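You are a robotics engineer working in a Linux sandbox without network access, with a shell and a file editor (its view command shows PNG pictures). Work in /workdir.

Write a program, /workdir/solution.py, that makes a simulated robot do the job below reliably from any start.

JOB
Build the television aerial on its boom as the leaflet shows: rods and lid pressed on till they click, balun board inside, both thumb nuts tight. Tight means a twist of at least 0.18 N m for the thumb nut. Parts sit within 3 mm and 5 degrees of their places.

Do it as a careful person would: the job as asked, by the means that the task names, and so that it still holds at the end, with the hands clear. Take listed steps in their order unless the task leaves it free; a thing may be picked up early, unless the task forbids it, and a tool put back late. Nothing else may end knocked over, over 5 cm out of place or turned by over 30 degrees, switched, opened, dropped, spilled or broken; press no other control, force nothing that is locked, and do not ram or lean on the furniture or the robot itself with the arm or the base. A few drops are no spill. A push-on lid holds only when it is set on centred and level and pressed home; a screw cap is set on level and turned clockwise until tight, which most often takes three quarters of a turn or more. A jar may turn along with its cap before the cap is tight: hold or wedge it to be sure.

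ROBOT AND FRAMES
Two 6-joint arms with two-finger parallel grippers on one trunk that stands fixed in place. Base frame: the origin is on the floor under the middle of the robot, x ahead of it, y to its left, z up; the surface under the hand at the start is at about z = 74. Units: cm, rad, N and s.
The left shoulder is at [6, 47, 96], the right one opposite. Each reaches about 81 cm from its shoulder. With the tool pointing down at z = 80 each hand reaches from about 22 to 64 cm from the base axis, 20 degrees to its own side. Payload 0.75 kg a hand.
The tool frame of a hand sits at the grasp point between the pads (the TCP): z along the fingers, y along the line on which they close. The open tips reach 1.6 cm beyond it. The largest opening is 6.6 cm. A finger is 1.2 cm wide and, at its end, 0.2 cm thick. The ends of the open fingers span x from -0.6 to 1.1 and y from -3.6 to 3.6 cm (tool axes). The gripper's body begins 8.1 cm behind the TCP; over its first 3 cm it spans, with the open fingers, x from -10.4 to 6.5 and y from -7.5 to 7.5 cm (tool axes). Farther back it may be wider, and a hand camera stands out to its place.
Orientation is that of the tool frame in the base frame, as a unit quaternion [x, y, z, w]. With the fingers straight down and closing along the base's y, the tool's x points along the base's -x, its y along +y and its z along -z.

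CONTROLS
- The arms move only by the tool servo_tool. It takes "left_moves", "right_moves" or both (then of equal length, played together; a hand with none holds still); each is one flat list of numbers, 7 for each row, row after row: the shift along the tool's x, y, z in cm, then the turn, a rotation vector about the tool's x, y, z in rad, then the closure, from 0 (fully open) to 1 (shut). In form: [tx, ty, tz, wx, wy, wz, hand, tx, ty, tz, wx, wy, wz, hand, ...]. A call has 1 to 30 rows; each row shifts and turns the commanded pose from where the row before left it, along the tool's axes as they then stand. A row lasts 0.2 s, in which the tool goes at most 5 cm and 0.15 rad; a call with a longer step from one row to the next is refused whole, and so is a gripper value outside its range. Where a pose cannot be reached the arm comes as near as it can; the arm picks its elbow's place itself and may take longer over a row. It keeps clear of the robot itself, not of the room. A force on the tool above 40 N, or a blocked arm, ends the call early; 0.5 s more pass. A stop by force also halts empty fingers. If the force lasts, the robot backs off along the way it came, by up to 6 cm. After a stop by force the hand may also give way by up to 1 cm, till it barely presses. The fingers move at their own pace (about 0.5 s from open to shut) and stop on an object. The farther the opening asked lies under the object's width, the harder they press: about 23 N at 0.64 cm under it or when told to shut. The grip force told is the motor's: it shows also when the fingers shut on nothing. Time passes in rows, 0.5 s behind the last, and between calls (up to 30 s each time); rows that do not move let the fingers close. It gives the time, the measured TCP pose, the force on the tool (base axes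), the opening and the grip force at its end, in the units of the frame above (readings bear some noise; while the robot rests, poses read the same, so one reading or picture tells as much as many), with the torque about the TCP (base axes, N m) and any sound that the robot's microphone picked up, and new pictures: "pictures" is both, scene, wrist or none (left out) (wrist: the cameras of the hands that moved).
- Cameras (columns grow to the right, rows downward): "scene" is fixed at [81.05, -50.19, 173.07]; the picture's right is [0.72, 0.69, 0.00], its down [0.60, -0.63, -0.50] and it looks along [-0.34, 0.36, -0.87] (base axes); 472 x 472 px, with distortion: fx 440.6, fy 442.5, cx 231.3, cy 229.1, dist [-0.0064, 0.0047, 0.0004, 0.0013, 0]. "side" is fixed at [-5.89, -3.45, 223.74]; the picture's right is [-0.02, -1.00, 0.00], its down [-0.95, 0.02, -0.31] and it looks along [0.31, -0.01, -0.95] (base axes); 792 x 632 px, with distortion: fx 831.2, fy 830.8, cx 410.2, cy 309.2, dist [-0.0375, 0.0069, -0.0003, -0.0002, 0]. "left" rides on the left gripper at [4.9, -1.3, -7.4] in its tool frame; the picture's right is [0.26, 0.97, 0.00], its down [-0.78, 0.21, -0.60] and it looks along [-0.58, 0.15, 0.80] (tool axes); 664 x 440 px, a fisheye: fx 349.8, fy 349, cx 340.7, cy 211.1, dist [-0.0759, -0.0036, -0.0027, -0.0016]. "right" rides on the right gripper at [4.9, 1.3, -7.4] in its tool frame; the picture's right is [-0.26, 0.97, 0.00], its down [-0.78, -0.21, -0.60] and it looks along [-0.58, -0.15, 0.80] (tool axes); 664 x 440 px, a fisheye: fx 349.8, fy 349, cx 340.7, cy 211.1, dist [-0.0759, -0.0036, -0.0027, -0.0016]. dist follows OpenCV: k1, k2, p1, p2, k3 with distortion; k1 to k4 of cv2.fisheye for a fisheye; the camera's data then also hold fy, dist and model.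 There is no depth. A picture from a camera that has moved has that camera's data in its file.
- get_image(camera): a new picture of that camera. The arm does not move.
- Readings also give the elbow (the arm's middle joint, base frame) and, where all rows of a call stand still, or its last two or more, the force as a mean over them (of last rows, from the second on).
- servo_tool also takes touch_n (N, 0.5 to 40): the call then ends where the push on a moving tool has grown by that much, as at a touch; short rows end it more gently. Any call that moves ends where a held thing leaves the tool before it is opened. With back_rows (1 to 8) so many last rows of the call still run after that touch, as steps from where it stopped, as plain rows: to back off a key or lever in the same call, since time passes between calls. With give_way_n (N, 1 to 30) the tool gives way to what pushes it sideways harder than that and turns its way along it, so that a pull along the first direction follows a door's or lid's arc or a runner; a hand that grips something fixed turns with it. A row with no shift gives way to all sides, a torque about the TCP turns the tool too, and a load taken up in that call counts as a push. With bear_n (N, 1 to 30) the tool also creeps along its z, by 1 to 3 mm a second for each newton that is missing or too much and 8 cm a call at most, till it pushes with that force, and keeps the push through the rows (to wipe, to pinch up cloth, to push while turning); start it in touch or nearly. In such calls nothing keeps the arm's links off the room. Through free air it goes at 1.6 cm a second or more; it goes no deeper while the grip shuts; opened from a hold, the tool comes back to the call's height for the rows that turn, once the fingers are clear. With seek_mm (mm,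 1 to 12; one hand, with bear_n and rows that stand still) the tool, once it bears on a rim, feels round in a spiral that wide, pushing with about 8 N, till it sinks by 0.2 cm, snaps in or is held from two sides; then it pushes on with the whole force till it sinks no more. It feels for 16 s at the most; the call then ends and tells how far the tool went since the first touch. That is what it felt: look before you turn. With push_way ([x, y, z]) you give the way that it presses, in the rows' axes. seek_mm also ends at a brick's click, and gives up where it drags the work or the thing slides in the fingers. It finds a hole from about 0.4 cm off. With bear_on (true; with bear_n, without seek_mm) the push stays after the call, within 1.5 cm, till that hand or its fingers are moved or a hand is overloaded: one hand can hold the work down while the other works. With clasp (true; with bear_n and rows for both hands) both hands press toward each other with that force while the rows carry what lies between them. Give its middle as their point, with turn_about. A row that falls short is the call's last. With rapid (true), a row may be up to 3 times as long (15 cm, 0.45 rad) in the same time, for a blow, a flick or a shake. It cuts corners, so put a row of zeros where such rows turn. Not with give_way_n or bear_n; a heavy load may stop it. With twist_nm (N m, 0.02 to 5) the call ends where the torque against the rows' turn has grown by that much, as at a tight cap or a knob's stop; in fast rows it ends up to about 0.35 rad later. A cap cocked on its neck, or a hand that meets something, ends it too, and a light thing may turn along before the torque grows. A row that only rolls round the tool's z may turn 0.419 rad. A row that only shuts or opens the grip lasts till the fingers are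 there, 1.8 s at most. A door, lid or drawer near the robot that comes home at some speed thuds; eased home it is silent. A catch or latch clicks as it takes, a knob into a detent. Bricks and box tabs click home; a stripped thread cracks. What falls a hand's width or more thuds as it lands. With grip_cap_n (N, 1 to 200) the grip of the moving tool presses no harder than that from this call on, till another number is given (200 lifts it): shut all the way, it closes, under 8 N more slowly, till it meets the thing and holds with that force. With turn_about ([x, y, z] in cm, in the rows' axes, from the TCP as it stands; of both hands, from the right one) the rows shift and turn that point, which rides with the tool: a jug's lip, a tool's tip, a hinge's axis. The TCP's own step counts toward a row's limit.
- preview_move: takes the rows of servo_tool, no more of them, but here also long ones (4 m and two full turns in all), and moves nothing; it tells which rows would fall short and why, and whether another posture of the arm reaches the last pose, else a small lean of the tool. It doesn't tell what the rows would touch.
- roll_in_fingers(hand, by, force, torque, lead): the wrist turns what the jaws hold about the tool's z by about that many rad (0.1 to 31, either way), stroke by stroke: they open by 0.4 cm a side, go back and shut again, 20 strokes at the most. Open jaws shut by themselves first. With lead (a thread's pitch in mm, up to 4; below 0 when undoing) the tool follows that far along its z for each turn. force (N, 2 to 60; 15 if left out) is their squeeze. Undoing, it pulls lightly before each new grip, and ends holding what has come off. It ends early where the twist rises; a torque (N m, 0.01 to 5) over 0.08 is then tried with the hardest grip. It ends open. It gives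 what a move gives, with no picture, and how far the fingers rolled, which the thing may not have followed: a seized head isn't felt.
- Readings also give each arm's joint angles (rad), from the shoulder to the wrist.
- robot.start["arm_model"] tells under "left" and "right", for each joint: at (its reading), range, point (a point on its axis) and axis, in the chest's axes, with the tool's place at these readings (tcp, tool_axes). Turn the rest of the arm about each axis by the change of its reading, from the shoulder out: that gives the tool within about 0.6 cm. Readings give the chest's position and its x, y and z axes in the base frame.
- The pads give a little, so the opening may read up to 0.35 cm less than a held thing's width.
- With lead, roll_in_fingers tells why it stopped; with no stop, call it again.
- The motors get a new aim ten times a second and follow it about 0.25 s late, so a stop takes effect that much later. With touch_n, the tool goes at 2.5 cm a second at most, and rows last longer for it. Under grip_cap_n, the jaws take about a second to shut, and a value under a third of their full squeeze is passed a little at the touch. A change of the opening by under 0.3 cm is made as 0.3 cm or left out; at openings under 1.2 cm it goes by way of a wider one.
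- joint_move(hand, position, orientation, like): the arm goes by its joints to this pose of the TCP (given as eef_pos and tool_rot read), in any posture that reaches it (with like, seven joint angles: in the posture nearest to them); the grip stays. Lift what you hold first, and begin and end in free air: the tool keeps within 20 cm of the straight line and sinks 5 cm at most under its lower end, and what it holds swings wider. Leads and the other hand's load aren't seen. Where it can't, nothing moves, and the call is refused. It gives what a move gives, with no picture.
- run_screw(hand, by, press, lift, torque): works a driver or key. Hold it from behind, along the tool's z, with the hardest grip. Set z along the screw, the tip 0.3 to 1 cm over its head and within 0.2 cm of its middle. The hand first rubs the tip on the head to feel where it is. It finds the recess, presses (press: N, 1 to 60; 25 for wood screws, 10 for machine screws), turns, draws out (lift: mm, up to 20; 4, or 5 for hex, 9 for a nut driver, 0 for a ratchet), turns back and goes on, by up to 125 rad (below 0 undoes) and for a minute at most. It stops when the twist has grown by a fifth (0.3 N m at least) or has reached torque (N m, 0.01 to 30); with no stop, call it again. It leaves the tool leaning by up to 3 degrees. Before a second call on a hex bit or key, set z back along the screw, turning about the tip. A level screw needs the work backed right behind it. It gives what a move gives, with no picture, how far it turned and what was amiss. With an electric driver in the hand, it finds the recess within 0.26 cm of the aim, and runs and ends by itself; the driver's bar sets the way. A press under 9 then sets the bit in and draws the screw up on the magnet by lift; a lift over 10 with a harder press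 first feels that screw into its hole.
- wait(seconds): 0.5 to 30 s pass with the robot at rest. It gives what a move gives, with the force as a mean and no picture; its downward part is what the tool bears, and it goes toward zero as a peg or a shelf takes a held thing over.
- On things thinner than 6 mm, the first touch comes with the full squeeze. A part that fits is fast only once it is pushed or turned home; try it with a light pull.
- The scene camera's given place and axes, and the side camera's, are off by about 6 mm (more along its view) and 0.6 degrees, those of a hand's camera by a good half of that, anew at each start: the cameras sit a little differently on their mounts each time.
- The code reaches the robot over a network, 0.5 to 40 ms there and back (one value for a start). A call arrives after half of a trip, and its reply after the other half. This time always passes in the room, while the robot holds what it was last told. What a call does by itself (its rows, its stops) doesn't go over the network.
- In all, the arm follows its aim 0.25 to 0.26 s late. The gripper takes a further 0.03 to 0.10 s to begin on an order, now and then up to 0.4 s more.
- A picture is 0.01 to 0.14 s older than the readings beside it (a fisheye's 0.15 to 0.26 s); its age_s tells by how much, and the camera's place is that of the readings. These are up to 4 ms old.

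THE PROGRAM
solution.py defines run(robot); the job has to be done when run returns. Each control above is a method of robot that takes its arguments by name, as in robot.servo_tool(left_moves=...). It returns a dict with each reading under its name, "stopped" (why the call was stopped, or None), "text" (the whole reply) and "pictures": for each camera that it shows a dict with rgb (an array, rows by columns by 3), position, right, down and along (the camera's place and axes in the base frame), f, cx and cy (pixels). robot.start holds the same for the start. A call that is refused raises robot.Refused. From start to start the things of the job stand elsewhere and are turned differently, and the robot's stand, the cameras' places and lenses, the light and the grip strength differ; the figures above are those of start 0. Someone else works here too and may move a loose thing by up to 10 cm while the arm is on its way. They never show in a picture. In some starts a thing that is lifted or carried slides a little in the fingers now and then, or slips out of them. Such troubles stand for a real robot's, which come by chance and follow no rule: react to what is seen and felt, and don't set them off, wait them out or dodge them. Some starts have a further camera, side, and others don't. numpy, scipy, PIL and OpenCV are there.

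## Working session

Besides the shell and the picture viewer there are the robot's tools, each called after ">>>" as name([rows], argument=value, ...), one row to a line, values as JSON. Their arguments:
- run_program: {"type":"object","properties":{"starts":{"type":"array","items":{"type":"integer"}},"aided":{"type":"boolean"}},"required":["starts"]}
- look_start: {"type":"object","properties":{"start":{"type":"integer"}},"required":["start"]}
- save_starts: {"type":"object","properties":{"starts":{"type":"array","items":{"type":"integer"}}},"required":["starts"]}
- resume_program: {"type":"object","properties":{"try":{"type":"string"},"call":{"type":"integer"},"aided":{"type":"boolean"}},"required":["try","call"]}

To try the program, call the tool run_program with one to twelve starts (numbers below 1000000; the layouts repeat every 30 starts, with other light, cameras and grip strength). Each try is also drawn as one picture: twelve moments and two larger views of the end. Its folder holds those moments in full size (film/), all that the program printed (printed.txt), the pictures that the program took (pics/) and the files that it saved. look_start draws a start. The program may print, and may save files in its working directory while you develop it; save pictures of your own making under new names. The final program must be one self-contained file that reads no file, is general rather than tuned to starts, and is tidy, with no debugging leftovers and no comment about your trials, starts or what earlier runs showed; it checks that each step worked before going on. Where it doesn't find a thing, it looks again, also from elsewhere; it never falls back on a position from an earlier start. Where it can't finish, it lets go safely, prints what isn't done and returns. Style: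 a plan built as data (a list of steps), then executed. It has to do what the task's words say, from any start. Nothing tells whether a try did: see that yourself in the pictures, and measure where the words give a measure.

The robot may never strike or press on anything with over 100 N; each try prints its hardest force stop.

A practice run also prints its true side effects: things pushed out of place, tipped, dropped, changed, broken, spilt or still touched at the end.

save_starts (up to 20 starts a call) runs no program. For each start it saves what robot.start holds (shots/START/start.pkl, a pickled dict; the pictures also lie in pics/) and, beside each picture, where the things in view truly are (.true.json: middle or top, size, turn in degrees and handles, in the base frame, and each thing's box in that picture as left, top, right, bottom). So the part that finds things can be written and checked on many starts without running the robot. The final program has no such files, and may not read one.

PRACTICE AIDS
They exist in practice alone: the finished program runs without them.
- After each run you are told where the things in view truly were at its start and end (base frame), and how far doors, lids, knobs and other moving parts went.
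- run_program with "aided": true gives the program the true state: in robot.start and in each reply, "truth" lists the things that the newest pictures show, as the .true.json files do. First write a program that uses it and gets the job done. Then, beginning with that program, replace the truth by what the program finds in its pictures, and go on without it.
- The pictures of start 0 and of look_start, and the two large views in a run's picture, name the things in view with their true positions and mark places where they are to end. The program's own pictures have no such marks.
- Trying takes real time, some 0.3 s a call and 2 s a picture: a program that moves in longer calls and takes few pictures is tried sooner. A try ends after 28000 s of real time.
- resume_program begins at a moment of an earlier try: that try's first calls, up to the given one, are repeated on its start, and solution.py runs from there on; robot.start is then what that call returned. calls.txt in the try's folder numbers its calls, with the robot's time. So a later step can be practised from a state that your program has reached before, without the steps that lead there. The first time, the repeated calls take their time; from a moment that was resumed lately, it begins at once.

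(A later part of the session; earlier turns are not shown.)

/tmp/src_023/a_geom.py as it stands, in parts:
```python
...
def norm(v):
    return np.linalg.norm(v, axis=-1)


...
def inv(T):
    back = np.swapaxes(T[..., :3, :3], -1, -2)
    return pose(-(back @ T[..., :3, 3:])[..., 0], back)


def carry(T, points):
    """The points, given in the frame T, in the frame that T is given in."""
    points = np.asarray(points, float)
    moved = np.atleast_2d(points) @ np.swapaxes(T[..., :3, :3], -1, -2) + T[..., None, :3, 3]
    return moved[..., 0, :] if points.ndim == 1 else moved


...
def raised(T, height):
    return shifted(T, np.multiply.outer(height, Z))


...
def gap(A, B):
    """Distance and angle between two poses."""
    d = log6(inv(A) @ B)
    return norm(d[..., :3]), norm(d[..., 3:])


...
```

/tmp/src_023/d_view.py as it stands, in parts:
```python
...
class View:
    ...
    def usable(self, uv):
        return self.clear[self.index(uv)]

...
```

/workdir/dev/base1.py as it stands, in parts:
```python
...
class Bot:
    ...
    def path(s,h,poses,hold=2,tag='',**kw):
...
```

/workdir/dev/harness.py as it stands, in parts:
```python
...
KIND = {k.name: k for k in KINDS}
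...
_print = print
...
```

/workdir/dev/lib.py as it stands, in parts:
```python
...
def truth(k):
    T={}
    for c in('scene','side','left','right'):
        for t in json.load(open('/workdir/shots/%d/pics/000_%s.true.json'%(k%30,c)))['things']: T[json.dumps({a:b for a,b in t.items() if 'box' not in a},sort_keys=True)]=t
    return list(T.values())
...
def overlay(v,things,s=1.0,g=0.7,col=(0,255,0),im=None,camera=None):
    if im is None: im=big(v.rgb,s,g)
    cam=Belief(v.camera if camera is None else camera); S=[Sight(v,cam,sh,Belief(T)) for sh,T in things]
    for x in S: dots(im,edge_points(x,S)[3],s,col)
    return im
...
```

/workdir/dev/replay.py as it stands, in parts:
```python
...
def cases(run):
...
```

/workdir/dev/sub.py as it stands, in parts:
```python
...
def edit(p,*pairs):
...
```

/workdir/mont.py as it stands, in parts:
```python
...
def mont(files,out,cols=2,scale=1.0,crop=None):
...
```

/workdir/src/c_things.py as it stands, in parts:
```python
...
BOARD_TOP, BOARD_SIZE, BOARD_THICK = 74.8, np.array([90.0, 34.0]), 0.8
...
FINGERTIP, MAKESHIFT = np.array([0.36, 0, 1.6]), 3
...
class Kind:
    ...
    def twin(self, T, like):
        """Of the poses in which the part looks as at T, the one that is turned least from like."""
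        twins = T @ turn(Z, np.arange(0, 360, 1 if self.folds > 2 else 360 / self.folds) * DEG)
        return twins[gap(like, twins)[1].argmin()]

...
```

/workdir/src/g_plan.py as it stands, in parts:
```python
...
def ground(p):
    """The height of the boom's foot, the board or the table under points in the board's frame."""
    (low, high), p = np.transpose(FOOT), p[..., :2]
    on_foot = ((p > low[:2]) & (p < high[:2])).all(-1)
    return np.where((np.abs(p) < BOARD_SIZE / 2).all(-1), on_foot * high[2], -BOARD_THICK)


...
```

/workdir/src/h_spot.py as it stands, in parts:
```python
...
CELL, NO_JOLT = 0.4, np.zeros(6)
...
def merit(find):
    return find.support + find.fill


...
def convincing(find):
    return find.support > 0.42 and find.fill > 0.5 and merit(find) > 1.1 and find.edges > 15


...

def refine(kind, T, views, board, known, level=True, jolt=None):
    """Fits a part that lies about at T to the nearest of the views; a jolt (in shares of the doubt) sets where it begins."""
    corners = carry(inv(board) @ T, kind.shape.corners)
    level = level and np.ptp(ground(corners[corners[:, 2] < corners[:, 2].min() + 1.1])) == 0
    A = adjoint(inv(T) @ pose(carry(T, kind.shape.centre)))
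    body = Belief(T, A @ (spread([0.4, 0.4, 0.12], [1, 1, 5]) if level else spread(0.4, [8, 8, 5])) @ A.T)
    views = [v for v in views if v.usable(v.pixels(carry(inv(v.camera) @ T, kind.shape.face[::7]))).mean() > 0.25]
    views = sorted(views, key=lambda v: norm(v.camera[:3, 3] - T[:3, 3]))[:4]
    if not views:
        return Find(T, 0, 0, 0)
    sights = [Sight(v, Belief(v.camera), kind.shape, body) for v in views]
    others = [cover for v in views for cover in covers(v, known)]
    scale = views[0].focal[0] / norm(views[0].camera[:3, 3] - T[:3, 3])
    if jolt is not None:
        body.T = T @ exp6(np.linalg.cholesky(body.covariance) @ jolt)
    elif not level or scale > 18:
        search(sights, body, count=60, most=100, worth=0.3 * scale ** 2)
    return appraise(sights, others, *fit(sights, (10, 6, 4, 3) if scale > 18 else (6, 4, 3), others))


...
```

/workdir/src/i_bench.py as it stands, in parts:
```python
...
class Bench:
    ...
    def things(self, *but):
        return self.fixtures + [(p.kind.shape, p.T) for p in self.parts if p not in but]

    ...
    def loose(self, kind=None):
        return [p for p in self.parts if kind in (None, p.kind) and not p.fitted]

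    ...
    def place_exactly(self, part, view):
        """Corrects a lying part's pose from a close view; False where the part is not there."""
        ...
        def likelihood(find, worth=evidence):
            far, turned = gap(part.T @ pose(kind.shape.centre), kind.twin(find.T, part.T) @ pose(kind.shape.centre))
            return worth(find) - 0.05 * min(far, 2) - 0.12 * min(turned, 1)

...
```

```bash
cd /workdir && export OMP_NUM_THREADS=1 && python3 - <<'E'
exec(open('/workdir/dev/lib.py').read())
for k in (0,1,2,7,13):
    _print(k,[(t['name'],t.get('size')) for t in truth(k) if 'rod' in t['name']][:8])
_print(truth(0)[3])
E
cat src/b_shape.py | sed -n 1,125p
```

```text
0 [('short director rod', [1.8, 12.5, 3.1]), ('short director rod', [1.8, 12.5, 3.1]), ('short director rod', [1.8, 12.5, 3.1]), ('short director rod', [1.8, 12.5, 3.1]), ('long director rod', [1.8, 14.8, 3.1]), ('long director rod', [1.8, 14.8, 3.1]), ('long director rod', [1.8, 14.8, 3.1]), ('long director rod', [1.8, 14.8, 3.1])]
1 [('short director rod', [1.8, 12.5, 3.1]), ('short director rod', [1.8, 12.5, 3.1]), ('short director rod', [1.8, 12.5, 3.1]), ('short director rod', [1.8, 12.5, 3.1]), ('long director rod', [1.8, 14.8, 3.1]), ('long director rod', [1.8, 14.8, 3.1]), ('long director rod', [1.8, 14.8, 3.1]), ('long director rod', [1.8, 14.8, 3.1])]
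2 [('short director rod', [1.8, 12.5, 3.1]), ('short director rod', [1.8, 12.5, 3.1]), ('short director rod', [1.8, 12.5, 3.1]), ('short director rod', [1.8, 12.5, 3.1]), ('long director rod', [1.8, 14.8, 3.1]), ('long director rod', [1.8, 14.8, 3.1]), ('long director rod', [1.8, 14.8, 3.1]), ('long director rod', [1.8, 14.8, 3.1])]
7 [('short director rod', [1.8, 12.5, 3.1]), ('short director rod', [1.8, 12.5, 3.1]), ('short director rod', [1.8, 12.5, 3.1]), ('short director rod', [1.8, 12.5, 3.1]), ('long director rod', [1.8, 14.8, 3.1]), ('long director rod', [1.8, 14.8, 3.1]), ('long director rod', [1.8, 14.8, 3.1]), ('long director rod', [1.8, 14.8, 3.1])]
13 [('short director rod', [1.8, 12.5, 3.1]), ('short director rod', [1.8, 12.5, 3.1]), ('short director rod', [1.8, 12.5, 3.1]), ('short director rod', [1.8, 12.5, 3.1]), ('long director rod', [1.8, 14.8, 3.1]), ('long director rod', [1.8, 14.8, 3.1]), ('long director rod', [1.8, 14.8, 3.1]), ('long director rod', [1.8, 14.8, 3.1])]
{'name': 'short director rod', 'centre': [34.0, 10.0, 75.7], 'size': [1.8, 12.5, 3.1], 'yaw': 65.0, 'tilt': 90, 'foot_top_z': [74.8, 76.6], 'box': [533, -17, 615, 93]}

# -------------------------------------------------------------------- shapes

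COLOURS = ['blue', 'unblue', 'orange', 'red', 'yellow', 'green', 'metal', 'black', 'grey', 'hole', 'tin']
Piece = namedtuple('Piece', 'corners colour step hole')


def solid(corners, colour, step=0.25, hole=False):
    return Piece(np.array(corners, float), colour, step, hole)


def box(x, y, z, colour, step=0.25):
    """Each side is a pair of limits, or a length centred on zero."""
    sides = [s if np.ndim(s) else (-s / 2, s / 2) for s in (x, y, z)]
    return solid(list(itertools.product(*sides)), colour, step)


def cylinder(a, b, radius, colour, step=0.4, sides=16, hole=False):
    axis = unit(np.subtract(b, a))
    T = frame(a, X if abs(axis[0]) < 0.9 else Y, axis)
    t = np.arange(sides) * 2 * np.pi / sides
    ring = radius * (np.outer(np.cos(t), T[:3, 0]) + np.outer(np.sin(t), T[:3, 1]))
    return solid(np.vstack([ring + a, ring + b]), colour, step, hole)


def bore(centre, radius, out=Z):
    """The mouth of a round hole, drawn as a dark disc on its face."""
    return cylinder(np.add(centre, -0.05 * out), np.add(centre, 0.01 * out), radius, 'hole', hole=True)


class Solid:
    """A union of convex pieces."""

    def __init__(self, pieces):
        self.pieces, self.hulls = pieces, [ConvexHull(piece.corners) for piece in pieces]
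        planes = [h.equations[np.unique(h.equations.round(3) + 0.0, axis=0, return_index=True)[1]] for h in self.hulls]
        self.planes, self.first = np.vstack(planes), np.cumsum([0] + [len(p) for p in planes[:-1]])
        self.corners = np.vstack([p.corners for p in pieces])
        self.low, self.high = self.corners.min(0), self.corners.max(0)
        self.centre = (self.low + self.high) / 2
        self.radius = norm(self.corners - self.centre).max()

    def cloud(self):
        """The corners, and points along the edges between them."""
        ends = np.vstack([p.corners[np.roll(h.simplices, k, 1)[:, :2]] for p, h in zip(self.pieces, self.hulls) for k in range(3)])
        points = np.vstack([self.corners, np.linspace(ends[:, 0], ends[:, 1], 9).reshape(-1, 3)])
        return points[np.unique((points / 1.2).round(), axis=0, return_index=True)[1]]

    def depths(self, points):
        """How far each point lies outside each piece (negative inside)."""
        return np.maximum.reduceat(points @ self.planes[:, :3].T + self.planes[:, 3], self.first, axis=1)

    def clearance(self, points, most=1.5):
        near = points[(np.abs(points - self.centre) < self.high - self.centre + most).all(1)]
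        return self.depths(near).min(initial=most)

    def hides(self, eye, points, grow=0.0):
        """Which of the lines from the eye to the points pass through the solid."""
        start = self.planes[:, :3] @ eye + self.planes[:, 3] - grow
        slope = (points - eye) @ self.planes[:, :3].T
        slope[np.abs(slope) < 1e-9] = 1e-9
        t = -start / slope
        enter = np.maximum.reduceat(np.where(slope < 0, t, 0.0), self.first, axis=1)
        leave = np.minimum.reduceat(np.where(slope > 0, t, 1.0), self.first, axis=1)
        return (np.maximum(enter, 0) < np.minimum(leave, 1)).any(1)


class Shape(Solid):
    """A solid with coloured points sampled on its edges and faces."""

    def __init__(self, pieces):
        super().__init__(pieces)
        edges, faces = [], []
        for k, (hull, piece) in enumerate(zip(self.hulls, pieces)):
            edges += self.edge_samples(hull, piece, k)
            faces += self.face_samples(hull, piece, k)
        self.colours = np.array([COLOURS.index(p.colour) for p in pieces])
        edges, faces = np.array(edges), np.array(faces)
        p, n1, n2, own = edges[:, :3], edges[:, 6:9], edges[:, 9:12], edges[:, 12].astype(int)
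        disc = np.array([piece.hole for piece in pieces])[own]
        seam = (self.depths(p + 0.04 * n1 - 0.02 * n2).min(1) < 0) | (self.depths(p + 0.04 * n2 - 0.02 * n1).min(1) < 0)
        edges = edges[np.where(disc, self.depths(p).min(1) > -0.01, ~seam)]
        faces = faces[self.depths(faces[:, :3] + 0.03 * faces[:, 3:6]).min(1) > 0]
        self.edge, self.tangent, self.side1, self.side2 = np.split(edges[:, :12], 4, axis=1)
        self.edge_colour = self.colours[edges[:, 12].astype(int)]
        self.spacing = edges[:, 13]
        self.sharp = (self.side1 * self.side2).sum(1) < 0.5
        self.face, self.normal = faces[:, :3], faces[:, 3:6]
        self.face_colour, self.area = self.colours[faces[:, 6].astype(int)], faces[:, 7]
        self.middle = self.area @ self.face / self.area.sum()
        points = np.vstack([self.corners, self.edge, self.face])
        self.cloud = points[np.unique((points / 0.4).round(), axis=0, return_index=True)[1]]

    @staticmethod
    def edge_samples(hull, piece, k):
        rows = []
        for f, (corners, neighbours) in enumerate(zip(hull.simplices, hull.neighbors)):
            for i, g in enumerate(neighbours):
                n1, n2 = hull.equations[[f, g], :3]
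                if g > f and n1 @ n2 < 0.9999:
                    a, b = piece.corners[np.delete(corners, i)]
                    n = max(1, round(norm(b - a) / piece.step))
                    rows += [np.r_[a + (b - a) * (j + 0.5) / n, unit(b - a), n1, n2, k, norm(b - a) / n]
                             for j in range(n)]
        return rows

    @staticmethod
    def face_samples(hull, piece, k):
        a, b, c = piece.corners[hull.simplices].transpose(1, 0, 2)
        area = np.cumsum(np.linalg.norm(np.cross(b - a, c - a), axis=1) / 2)
        i = np.arange(max(2, int(area[-1] / (1.5 * piece.step) ** 2))) + 0.5
        t = np.searchsorted(area, i / len(i) * area[-1])
        u, v = np.sqrt(i * 0.7549 % 1)[:, None], (i * 0.5698 % 1)[:, None]
        p = a[t] + u * (b[t] - a[t]) + u * v * (c[t] - b[t])
        return list(np.column_stack([p, hull.equations[t, :3], np.tile([k, area[-1] / len(t)], (len(t), 1))]))

    def outline(self, eye):
        """The edge points in sight from the eye, and which of them lie on a piece's rim."""
        look = eye - self.edge
        f1, f2 = (look * self.side1).sum(1) > 0, (look * self.side2).sum(1) > 0
        index = np.flatnonzero((f1 != f2) | (f1 & f2 & self.sharp))
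        index = index[~self.hides(eye, self.edge[index] + 0.03 * unit(look[index]), -0.004)]
        return index, (f1 != f2)[index]
```

```bash
cd /workdir && export OMP_NUM_THREADS=1 && cat dev/sub.py && python3 - <<'E'
import sys; sys.path.append('dev')
from sub import edit
edit('h',('''def refine(kind, T, views, board, known, level=True, jolt=None):''','''def sunk(kind, T):
    """How deep a part at T (board's frame) would lie in the board or the table."""
    p = carry(T, kind.shape.corners)
    return max((ground(p[:, None] + 0.6 * np.array([X, -X, Y, -Y])).min(1) - p[:, 2]).max() - 0.05, 0)


def refine(kind, T, views, board, known, level=True, jolt=None):'''),
('''    views = [v for v in views if v.usable(''','''    body.prior = raised(T, sunk(kind, inv(board) @ T))
    views = [v for v in views if v.usable('''))
edit('i',('''            return worth(find) - 0.05 * min(far, 2) - 0.12 * min(turned, 1)''','''            return worth(find) - 0.05 * min(far, 2) - 0.12 * min(turned, 1) - 0.4 * sunk(kind, inv(self.board) @ find.T)'''))
E
cat > dev/vshold.py <<'E'
# vshold.py RUN... : close looks redone with the present code, against where the part then sat in the fingers
__name__='x'; exec(open('/workdir/dev/replay.py').read())
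E0,E1=[],[]
for run in sys.argv[1:]:
    last=None
    for i,N,v,arm,bench,said in cases(run):
        if 'part' in N:
            kind=KIND[N['part'][0]]; part=min(bench.loose(kind),key=lambda p:gap(p.T,N['part'][1])[0]); T0=part.T; ok=bench.place_exactly(part,v); last=(i,kind,N['part'][1],part.T)
            c=kind.shape.centre; d=carry(part.T,c)-carry(N['part'][1],c)
            if norm(d)>.25 or ok!=('True' in said): _print(run,i,kind.name,ok,'moved',d,'from prior',carry(part.T,c)-carry(T0,c),flush=True)
        elif 'hold0' in N and last and 'None' not in said:
            _,kind,A,B=last; last=None; tool=A@inv(N['hold0']); H=N['hold'][1]; g=carry(inv(H),FINGERTIP-.4*Z)
            E0.append((carry(inv(tool)@A,g)-carry(H,g))[::2]); E1.append((carry(inv(tool)@kind.twin(B,A),g)-carry(H,g))[::2])
for E in E0,E1: E=np.array(E); _print(len(E),'mean',E.mean(0),'median abs %.3f'%np.median(norm(E)),'90%% %.3f'%np.quantile(norm(E),.9),'over .3:',(norm(E)>.3).sum())
E
(python3 dev/vshold.py 025_start30 025_start33 025_start36 > /tmp/a.txt 2>&1 &
python3 dev/vshold.py 025_start41 025_start37 023_start53 > /tmp/b.txt 2>&1; wait); cat /tmp/a.txt /tmp/b.txt
```

```text
def sub(f,*pairs):
    f='/workdir/'+(f if '/' in f else 'src/'+f); s=open(f).read()
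    for a,b in zip(pairs[::2],pairs[1::2]):
        assert a in s,(f,a); s=s.replace(a,b)
    open(f,'w').write(s)
def between(f,a,b,new):
    f='/workdir/'+(f if '/' in f else 'src/'+f); s=open(f).read(); i=s.index(a); j=s.index(b,i) if b else len(s)
    open(f,'w').write(s[:i]+new+s[j:])

def edit(p,*pairs):
    p=__import__('glob').glob('/workdir/src/%s_*.py'%p)[0] if len(p)==1 else p
    s=open(p).read()
    for a,b in pairs:
        if isinstance(a,tuple):
            i=s.index(a[0]); j=s.index(a[1],i) if a[1] else len(s); s=s[:i]+b+s[j:]
        else:
            assert s.count(a)==1,(p,a,s.count(a)); s=s.replace(a,b)
    open(p,'w').write(s)
025_start30 53 long rod True moved [-0.4  -0.46  0.53] from prior [ 0.03  0.   -0.09]
025_start30 366 long rod True moved [-0.04 -0.55  0.26] from prior [-0.01  0.3  -0.1 ]
025_start30 386 long rod True moved [ 0.19 -0.38  0.42] from prior [-0.06 -0.04 -0.1 ]
025_start30 404 long rod True moved [ 0.2  -0.42  0.46] from prior [-0.03 -0.09 -0.07]
025_start30 410 long rod True moved [-0.01 -0.51  0.22] from prior [-0.1   0.29 -0.05]
83 mean [ 0.01 -0.04] median abs 0.073 90% 0.195 over .3: 4
83 mean [ 0.02 -0.06] median abs 0.078 90% 0.201 over .3: 3
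025_start41 362 long rod True moved [-0.12  0.04  0.41] from prior [-0.04 -0.06 -0.24]
025_start37 406 dipole True moved [-0.14  0.03  0.37] from prior [ 0.09 -0.07  0.41]
023_start53 405 long rod True moved [0.02 0.08 0.25] from prior [ 0.01 -0.13 -0.04]
023_start53 550 dipole True moved [-0.17 -0.    0.54] from prior [-0.   -0.    0.14]
023_start53 556 dipole True moved [-0.    0.    0.13] from prior [-0.    0.    0.13]
023_start53 562 dipole True moved [-0.21 -0.01  0.6 ] from prior [-0.02 -0.01  0.17]
023_start53 569 dipole True moved [-0.11 -0.02  0.51] from prior [-0.1   0.03  0.37]
023_start53 575 dipole True moved [ 0.01 -0.01  0.1 ] from prior [ 0.01 -0.01  0.1 ]
023_start53 581 dipole True moved [-0.21 -0.01  0.59] from prior [-0.01  0.01  0.13]
023_start53 588 dipole True moved [-0.12 -0.01  0.51] from prior [-0.09  0.03  0.28]
91 mean [ 0.01 -0.04] median abs 0.087 90% 0.188 over .3: 4
91 mean [ 0.02 -0.07] median abs 0.092 90% 0.221 over .3: 4
```

```bash
cd /workdir && export OMP_NUM_THREADS=1 && sed -i 's/\.max() - 0.05, 0)/.max() - 0.12, 0)/' src/h_spot.py && cat > /tmp/t3.py <<'E'
__name__='x'; exec(open('/workdir/dev/replay.py').read())
ims=[]
for run,call in [a.split(':') for a in sys.argv[1:]]:
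  for i,N,v,arm,bench,said in cases(run):
    if i==int(call):
        kind=KIND[N['part'][0]]; part=min(bench.loose(kind),key=lambda p:gap(p.T,N['part'][1])[0]); T0=part.T; ok=bench.place_exactly(part,v)
        for T in T0,N['part'][1],part.T:
            B=inv(bench.board)@T; f=refine(kind,T,[v],bench.board,bench.things(part),jolt=NO_JOLT); _print(B[:3,3],B[2,:3],'sunk %.2f'%sunk(kind,B),np.round(f[1:],2))
        ims+=[overlay(v,[(kind.shape,T)],1.3,col=c) for T,c in((N['part'][1],(0,255,0)),(part.T,(0,255,255)))]
mont(ims,'/workdir/pics/m.png',2)
E
python3 /tmp/t3.py 025_start37:406 023_start43:440; grep -A3 -B1 '^406' runs/025_start37/trace.txt; grep -i dipole runs/025_start37/*.txt | head -5; ls runs/025_start37
```

```text
[-12.44 -18.2    2.3 ] [-0.43  0.   -0.9 ] sunk 0.86 [  0.72 332.7    0.88]
[-12.36 -17.96   2.33] [-0.42 -0.01 -0.91] sunk 0.81 [  0.73 334.01   0.88]
[-12.38 -17.88   2.59] [-0.32  0.01 -0.95] sunk 0.03 [  0.72 334.82   0.88]
[10.57 -9.27 -0.79] [-0.03  0.    1.  ] sunk 0.81 [  0.48 384.71   0.93]
[10.44 -9.4  -0.76] [-0.02 -0.    1.  ] sunk 0.78 [  0.49 384.75   0.93]
[10.45 -9.42  2.61] [ 0.    0.01 -1.  ] sunk 0.10 [  0.77 338.43   0.93]
404 878 PICK dipole left at [31.  5.] lean 25 0 w 3.42 to [46. 30. 78.]
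406 896   exact True [-2.2 -0.9 0.6|0.6 0.3 -0.1] sup 0.79 fill 0.89 n 333
412 910   hold [-0.1 0.2 -0.7|0.3 -0.6 -0.2] sup 0.80 fill 0.94 n 304 w 3.25
415 915 PICK dipole left at [46. 30.] lean 50 40 w 2.6 to [49. 31. 77.]
418 928   exact True [-0.2 1.0 1.3|0.2 -0.9 -0.2] sup 0.78 fill 0.96 n 416
runs/025_start37/trace.txt:389 830 PICK dipole left at [56. 29.] lean 40 49 w 2.6 to [37.  6. 77.]
runs/025_start37/trace.txt:397 861 set the dipole on its stud: stopped in row 30 (left hand): the held thing left the tool; the commanded pose is now the measured one
runs/025_start37/trace.txt:404 878 PICK dipole left at [31.  5.] lean 25 0 w 3.42 to [46. 30. 78.]
runs/025_start37/trace.txt:415 915 PICK dipole left at [46. 30.] lean 50 40 w 2.6 to [49. 31. 77.]
runs/025_start37/trace.txt:428 953 PICK dipole left at [49. 31.] lean 0 0 w 2.6 to [37.  6. 77.]
calls.txt
film
film.png
log.pkl
pics
printed.txt
solution.py
states.pkl
trace.txt
```

View /workdir/pics/m.png

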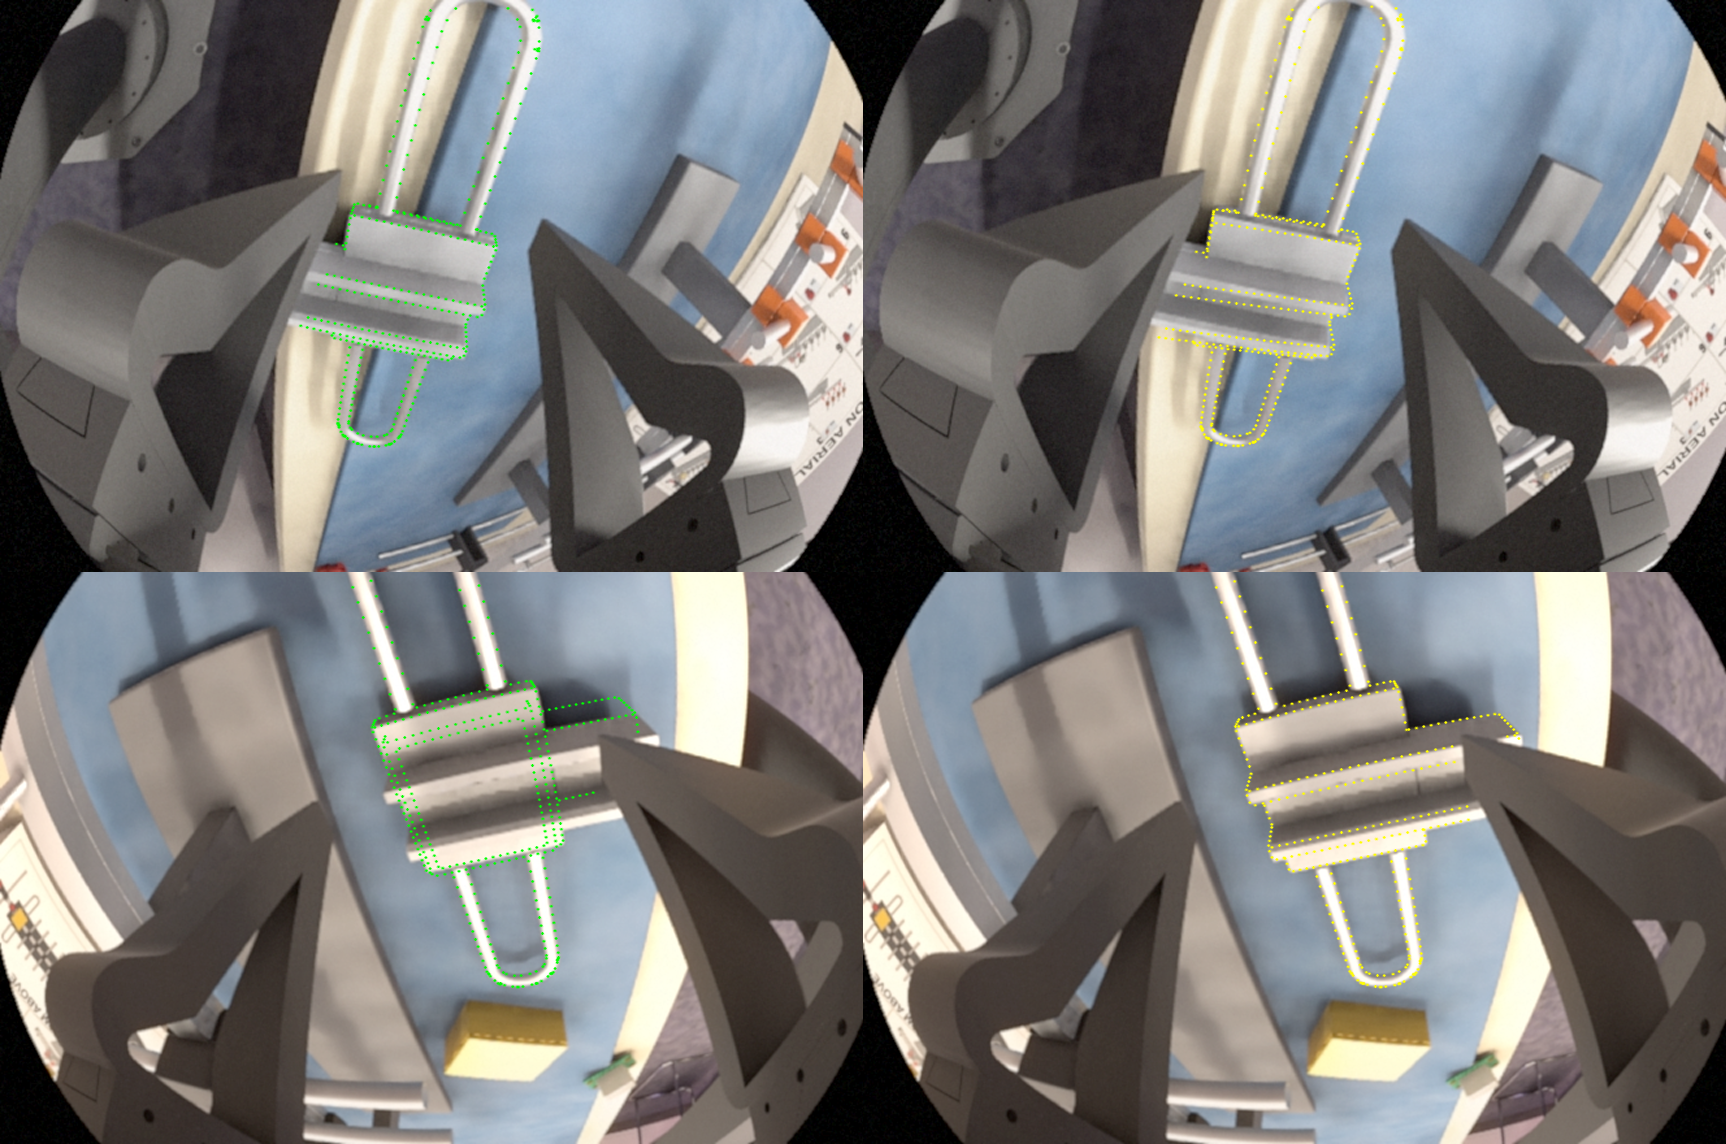

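```bash
cd /workdir && export OMP_NUM_THREADS=1 && python3 - <<'E'
import sys; sys.path.append('dev')
from sub import edit
edit('h',(('def sunk(','def refine('),'''def sunk(kind, T):
    """How deep a part at T (board's frame) would lie in the board or the table; it may hang over the table's front."""
    p = carry(T, kind.shape.corners)
    depth = ground(p[:, None] + 0.6 * np.array([X, -X, Y, -Y])).min(1) - p[:, 2] - 0.12
    return depth.max(where=p[:, 1] > -BOARD_SIZE[1] / 2 - 2, initial=0)


'''))
edit('h',('''    return find.support > 0.42 and find.fill > 0.5 and merit(find) > 1.1 and find.edges > 15''',
'''    return find.support > 0.42 and find.fill > (0.3 if find.support > 0.68 else 0.5) and merit(find) > 1.1 and find.edges > 15'''))
E
python3 /tmp/t3.py 025_start37:406 025_start36:270 025_start36:305; grep -B3 -A12 '^270' runs/025_start36/trace.txt
```

```text
[-12.44 -18.2    2.3 ] [-0.43  0.   -0.9 ] sunk 0.25 [  0.79 333.83   0.88]
[-12.36 -17.96   2.33] [-0.42 -0.01 -0.91] sunk 0.22 [  0.78 333.76   0.88]
[-12.38 -17.98   2.36] [-0.42 -0.01 -0.91] sunk 0.19 [  0.79 333.8    0.88]
[-29.87 -12.08   0.  ] [0. 0. 1.] sunk 0.00 [  0.74 123.81   0.45]
[-29.87 -12.08   0.  ] [0. 0. 1.] sunk 0.00 [  0.74 123.81   0.45]
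[-29.79 -12.1   -0.18] [0.01 0.   1.  ] sunk 0.07 [  0.77 123.51   0.46]
[-29.83 -12.07  -0.02] [ 0.   -0.01  1.  ] sunk 0.00 [  0.76 123.27   0.47]
[-29.83 -12.07  -0.02] [ 0.   -0.01  1.  ] sunk 0.00 [  0.76 123.27   0.47]
[-29.79 -12.11  -0.21] [ 0.01 -0.    1.  ] sunk 0.10 [  0.79 124.37   0.47]
256 545   exact True [0.6 0.0 -0.7|-0.1 -0.3 -0.0] sup 0.94 fill 0.96 n 118
264 564   hold [0.3 0.1 0.3|0.2 -0.7 0.5] sup 0.86 fill 0.59 n 124 w 0.65
268 570 PICK long rod left at [39. 30.] lean 19 19 w 1.8 to [51.  7. 82.]
270 574   exact False [0.0 0.0 0.0|0.0 0.0 0.0] sup 0.76 fill 0.46 n 123
270 574 press on the four long rods: the long rod is not where it lay
274 586 stock 13
279 599 stock 13
284 614 stock 13
289 630 stock 13
293 644 stock 13
298 660 stock 13
302 671 stock 14
302 671 PICK long rod left at [39. 30.] lean 19 19 w 1.8 to [51.  7. 82.]
305 684   exact False [0.0 0.0 0.0|0.0 0.0 0.0] sup 0.77 fill 0.47 n 123
305 684 press on the four long rods: the long rod is not where it lay
309 698 stock 13
314 712 stock 13
```

View /workdir/pics/m.png

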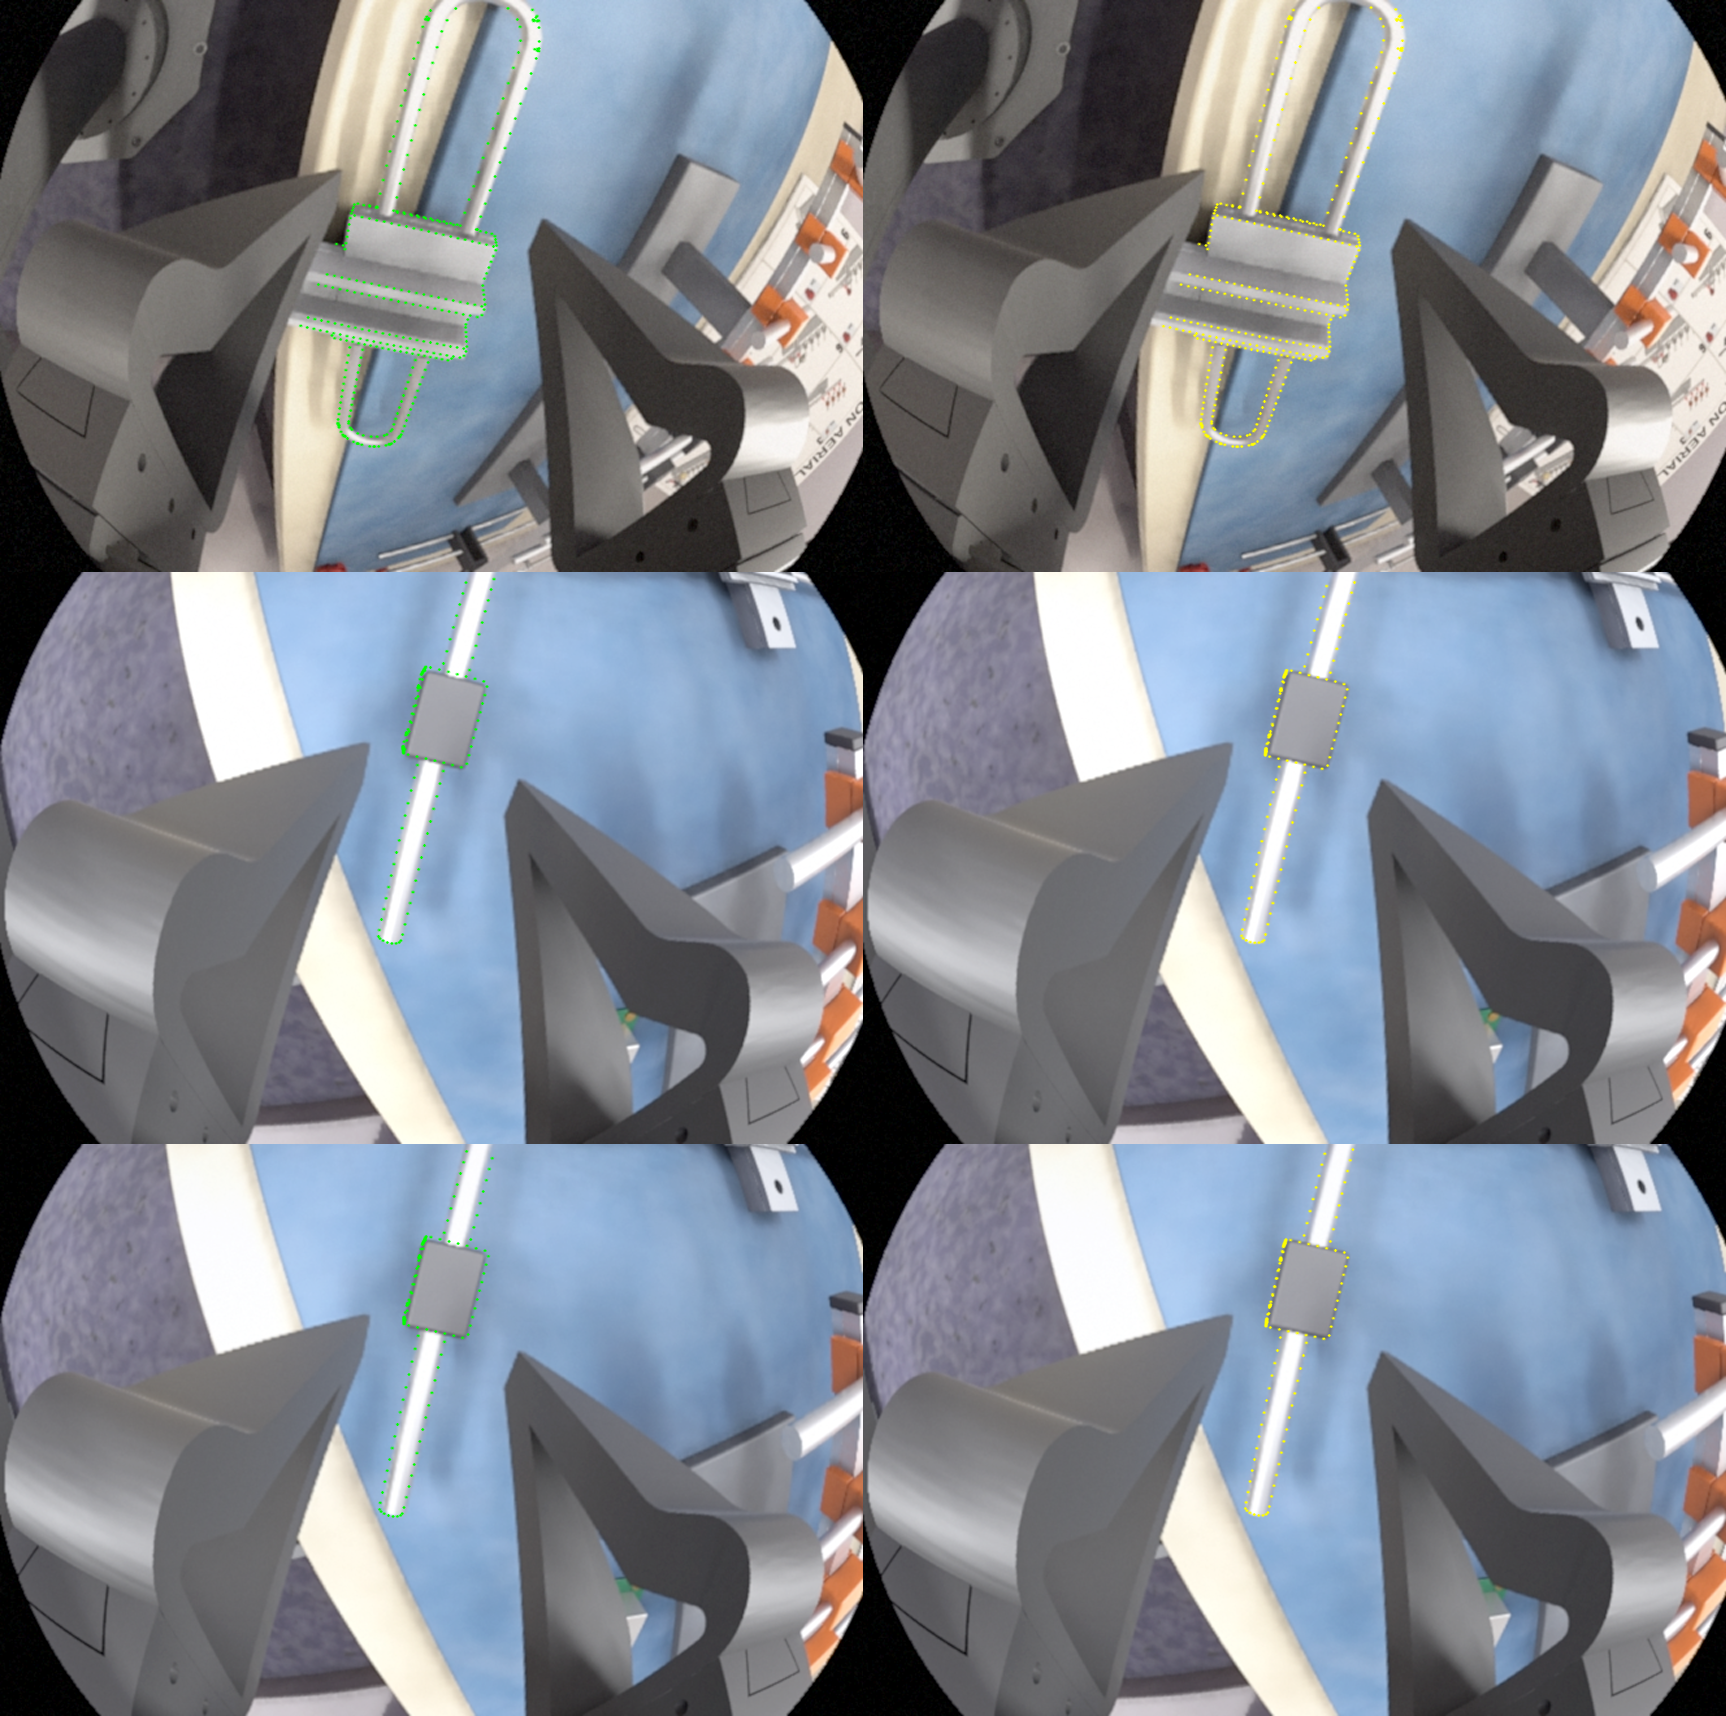

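```bash
cd /workdir && sed -n 1,148p src/d_view.py
```

```text
# ------------------------------------------------------------------ pictures


def sample(image, uv):
    """The image's values at these (fractional) pixels."""
    flat = np.asarray(uv, np.float32).reshape(-1, 2)
    padded = np.zeros((-(-max(len(flat), 1) // 256) * 256, 2), np.float32)
    padded[:len(flat)] = flat
    values = cv2.remap(image, padded.reshape(-1, 256, 2), None, cv2.INTER_LINEAR, borderMode=cv2.BORDER_REPLICATE)
    return values.reshape(len(padded), -1)[:len(flat)].reshape(np.shape(uv)[:-1] + image.shape[2:])


def camera_pose(picture):
    return frame(picture['position'], picture['down'], picture['along'])


def colour_maps(rgb):
    """How well each pixel suits each of the colours, from 0 to 1: for sure, and if it is washed out or tinted."""
    hsv = cv2.cvtColor(cv2.GaussianBlur(rgb, (0, 0), 0.7).astype(np.float32) / 255, cv2.COLOR_RGB2HSV)
    h, s, v = hsv.transpose(2, 0, 1)

    def hue(middle, full, none):
        return ramp(np.abs((h - middle + 180) % 360 - 180), none, full)

    blue = hue(213, 15, 30) * ramp(s, 0.13, 0.26)
    table = hue(40, 12, 22) * ramp(s, 0.06, 0.14) * ramp(s, 0.55, 0.45)
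    dull = ramp(s, 0.32, 0.2) * (1 - blue)
    white = ramp(v, 0.72, 0.85) * dull * (1 - table * ramp(v, 0.97, 0.9))
    plain = np.maximum(dull * (1 - table), white)
    golden = ramp(h - 16 * ramp(v, 0.35, 0.9) - 7 * ramp(s, 0.6, 0.3), 21, 27)
    green = hue(145, 25, 45) * ramp(s, 0.1, 0.25)
    yellow = hue(50, 25, 40) * golden * ramp(s + 0.25 * ramp(h, 50, 58) * ramp(v, 0.7, 0.85), 0.42, 0.54)
    none = 0 * h
    maps = dict(blue=(blue, none), unblue=(1 - blue, none), hole=(ramp(v, 0.8, 0.5), none),
                orange=(hue(26, 15, 20) * (1 - golden) * ramp(s + 0.2 * ramp(v, 0.9, 1), 0.38, 0.52),
                        hue(32, 16, 24) * ramp(s, 0.1, 0.18) * ramp(v, 0.7, 0.85)),
                red=(hue(0, 7, 12) * ramp(s + 0.15 * ramp(v, 0.7, 0.95), 0.35, 0.55), none),
                yellow=(yellow, np.maximum(hue(70, 26, 36) * ramp(v, 0.5, 0.65), white)),
                green=(green, none),
                metal=(plain * ramp(v, 0.1, 0.25), dull * ramp(v, 0.1, 0.25)), grey=(plain, dull),
                black=(ramp(v, 0.5, 0.3) * np.maximum(ramp(s, 0.4, 0.25), ramp(v, 0.12, 0.06)), none),
                tin=(np.maximum(np.maximum(plain, 0.7 * green), 0.5 - 0.3 * blue), dull))
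    return np.array([maps[name] for name in COLOURS], np.float16).swapaxes(0, 1)


class View:
    """A picture with its lens, its camera's pose, its usable pixels and how well each pixel suits each colour."""

    def __init__(self, picture):
        self.camera = camera_pose(picture)
        self.focal = np.array([picture['f'], picture.get('fy', picture['f'])], float)
        self.centre = np.array([picture['cx'], picture['cy']], float)
        self.dist = np.array(picture.get('dist', np.zeros(5)), float)
        self.fisheye = picture.get('model') == 'fisheye'
        self.rgb = np.asarray(picture['rgb'])
        tone = cv2.GaussianBlur(np.log(self.rgb.astype(np.float32) + 25), (0, 0), 0.6)
        self.tone = 2.0 * tone - 1.2 * tone.mean(2, keepdims=True)
        self.sure, self.washed = colour_maps(self.rgb)
        self.suits = self.sure
        self.clear = np.zeros(self.rgb.shape[:2], bool)
        self.clear[4:-4, 4:-4] = True
        if self.fisheye:
            v, u = np.indices(self.clear.shape)
            self.clear &= np.hypot(u - self.centre[0], v - self.centre[1]) < 0.92 * self.focal[0]

    def pixels(self, p):
        """Where points given in the camera's frame fall."""
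        k, r = self.dist, np.hypot(p[..., 0], p[..., 1]) + 1e-9
        if self.fisheye:
            t = np.minimum(np.arctan2(r, p[..., 2]), 1.4)
            bent = t * (1 + np.polyval(np.r_[k[::-1], 0], t * t))
        else:
            t = np.minimum(r / np.maximum(p[..., 2], 1e-3), 1.5)
            bent = t * (1 + k[0] * t ** 2 + k[1] * t ** 4)
        return p[..., :2] * (bent / r)[..., None] * self.focal + self.centre

    def pixel_jacobian(self, p):
        here = self.pixels(p)
        return np.stack([(self.pixels(p + 1e-3 * axis) - here) / 1e-3 for axis in np.eye(3)], axis=-1)

    def rays(self, uv):
        K = np.array([[self.focal[0], 0, self.centre[0]], [0, self.focal[1], self.centre[1]], [0, 0, 1]])
        undistort = cv2.fisheye.undistortPoints if self.fisheye else cv2.undistortPoints
        flat = undistort(np.asarray(uv, float).reshape(-1, 1, 2), K, self.dist)[:, 0]
        return unit(np.column_stack([flat, np.ones(len(flat))]))

    def index(self, uv):
        h, w = self.clear.shape
        return np.clip(uv[..., 1] + 0.5, 0, h - 1).astype(int), np.clip(uv[..., 0] + 0.5, 0, w - 1).astype(int)

    def usable(self, uv):
        return self.clear[self.index(uv)]

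    def silhouette(self, pieces, T, margin=0):
        """The pixels that the pieces, at T in the camera's frame, cover."""
        mask = np.zeros(self.clear.shape, np.uint8)
        for piece in pieces:
            a, b = piece.corners[np.array(np.triu_indices(len(piece.corners), 1))]
            steps = int(np.clip(norm(a - b).max() / 1.5, 1, 30)) if len(piece.corners) < 20 else 0
            p = carry(T, np.linspace(a, b, steps + 1).reshape(-1, 3) if steps else piece.corners)
            p = p[p[:, 2] > 0.25 * norm(p)]
            if len(p) > 2:
                cv2.fillConvexPoly(mask, cv2.convexHull(self.pixels(p).round().astype(np.int32)), 1)
        return cv2.dilate(mask, np.ones((2 * margin + 1,) * 2, np.uint8)) > 0

    def covered(self, things, margin=0):
        """The pixels that the things (shape, pose) cover."""
        return np.any([self.silhouette(shape.pieces, inv(self.camera) @ T, margin) for shape, T in things], axis=0)

    def contrast(self, tone, T, outline, within, step):
        """How much higher the tone is a step (pixels) inside an outline than outside it; T lies in the camera's frame."""
        uv = self.pixels(carry(T, outline))
        inward = step * unit(self.pixels(carry(T, within)) - uv)
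        return (np.clip(sample(tone, uv + inward) - sample(tone, uv - inward), -0.3, 1) * self.usable(uv)).mean(-1)

    def discount(self, board):
        """Washed-out and plain colours tell much on the blue board, but nothing where the table has them too."""
        (h, w), T = self.clear.shape, inv(board) @ self.camera
        rays = self.rays(np.stack(np.meshgrid(np.arange(0, w, 4), np.arange(0, h, 4)), -1)) @ T[:3, :3].T
        hit = T[:2, 3] - rays[:, :2] * T[2, 3] / np.minimum(rays[:, 2:], -1e-3)
        off = cv2.resize((np.abs(hit) > BOARD_SIZE / 2).any(1).reshape(-(-h // 4), -1).astype(np.uint8), (w, h)) > 0
        self.suits = np.maximum(self.sure, self.washed * np.where(off, 0.5, 0.9).astype(np.float16))
        for name, wide in (('metal', 3.2), ('black', 3.2), ('grey', 3.2), ('tin', 4.0), ('green', 5.5)):
            suits, kernel = self.suits[COLOURS.index(name)], np.ones((int(wide * self.focal[0] / T[2, 3]) | 1,) * 2, np.uint8)
            suits -= suits * off * cv2.morphologyEx(cv2.blur(suits.astype(np.float32), (5, 5)), cv2.MORPH_OPEN, kernel) / 2

    def edges_across(self, uv, normal, reach, colour, rim, most=4):
        """The likeliest edges on a short line across each point: their offsets and strengths."""
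        steps = np.arange(-reach - 3, reach + 4)
        line = uv[:, None] + steps[:, None] * normal[:, None]
        side = 1.5 * (normal[:, ::-1] * [1, -1])[:, None]
        left, middle, right = (sample(self.tone, line + s * side) for s in (-1, 0, 1))
        tone = (left + middle + right) / 3
        across = np.linalg.norm(tone[:, 2:] - tone[:, :-2], axis=2)
        slant = np.linalg.norm(left - right, axis=2)[:, 1:-1]
        a, b, c = across[:, 1:-3], across[:, 2:-2], across[:, 3:-1]
        strength = ramp(b, 0.03, 0.25) ** 0.7 * ramp(slant[:, 2:-2] / (b + 1e-6), 1.2, 0.5) * ((b > a) & (b >= c))
        offset = steps[3:-3] + np.clip(0.5 * (a - c) / np.minimum(a - 2 * b + c, -1e-6), -0.5, 0.5)
        rows, columns = self.index(line)
        suits = self.suits[colour[:, None], rows, columns]
        inside, outside = suits[:, 1:-5], suits[:, 5:-1]
        vivid = np.isin(colour, [COLOURS.index(name) for name in ('orange', 'red', 'green')])[:, None]
        strength *= (0.15 + 0.85 * inside) * np.where(rim[:, None], 1 - (0.5 + 0.25 * vivid) * outside, 0.5)
        strength *= self.clear[rows, columns][:, 3:-3]
        best = np.argsort(-strength, axis=1)[:, :most]
        return np.take_along_axis(offset, best, 1), np.take_along_axis(strength, best, 1)
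```

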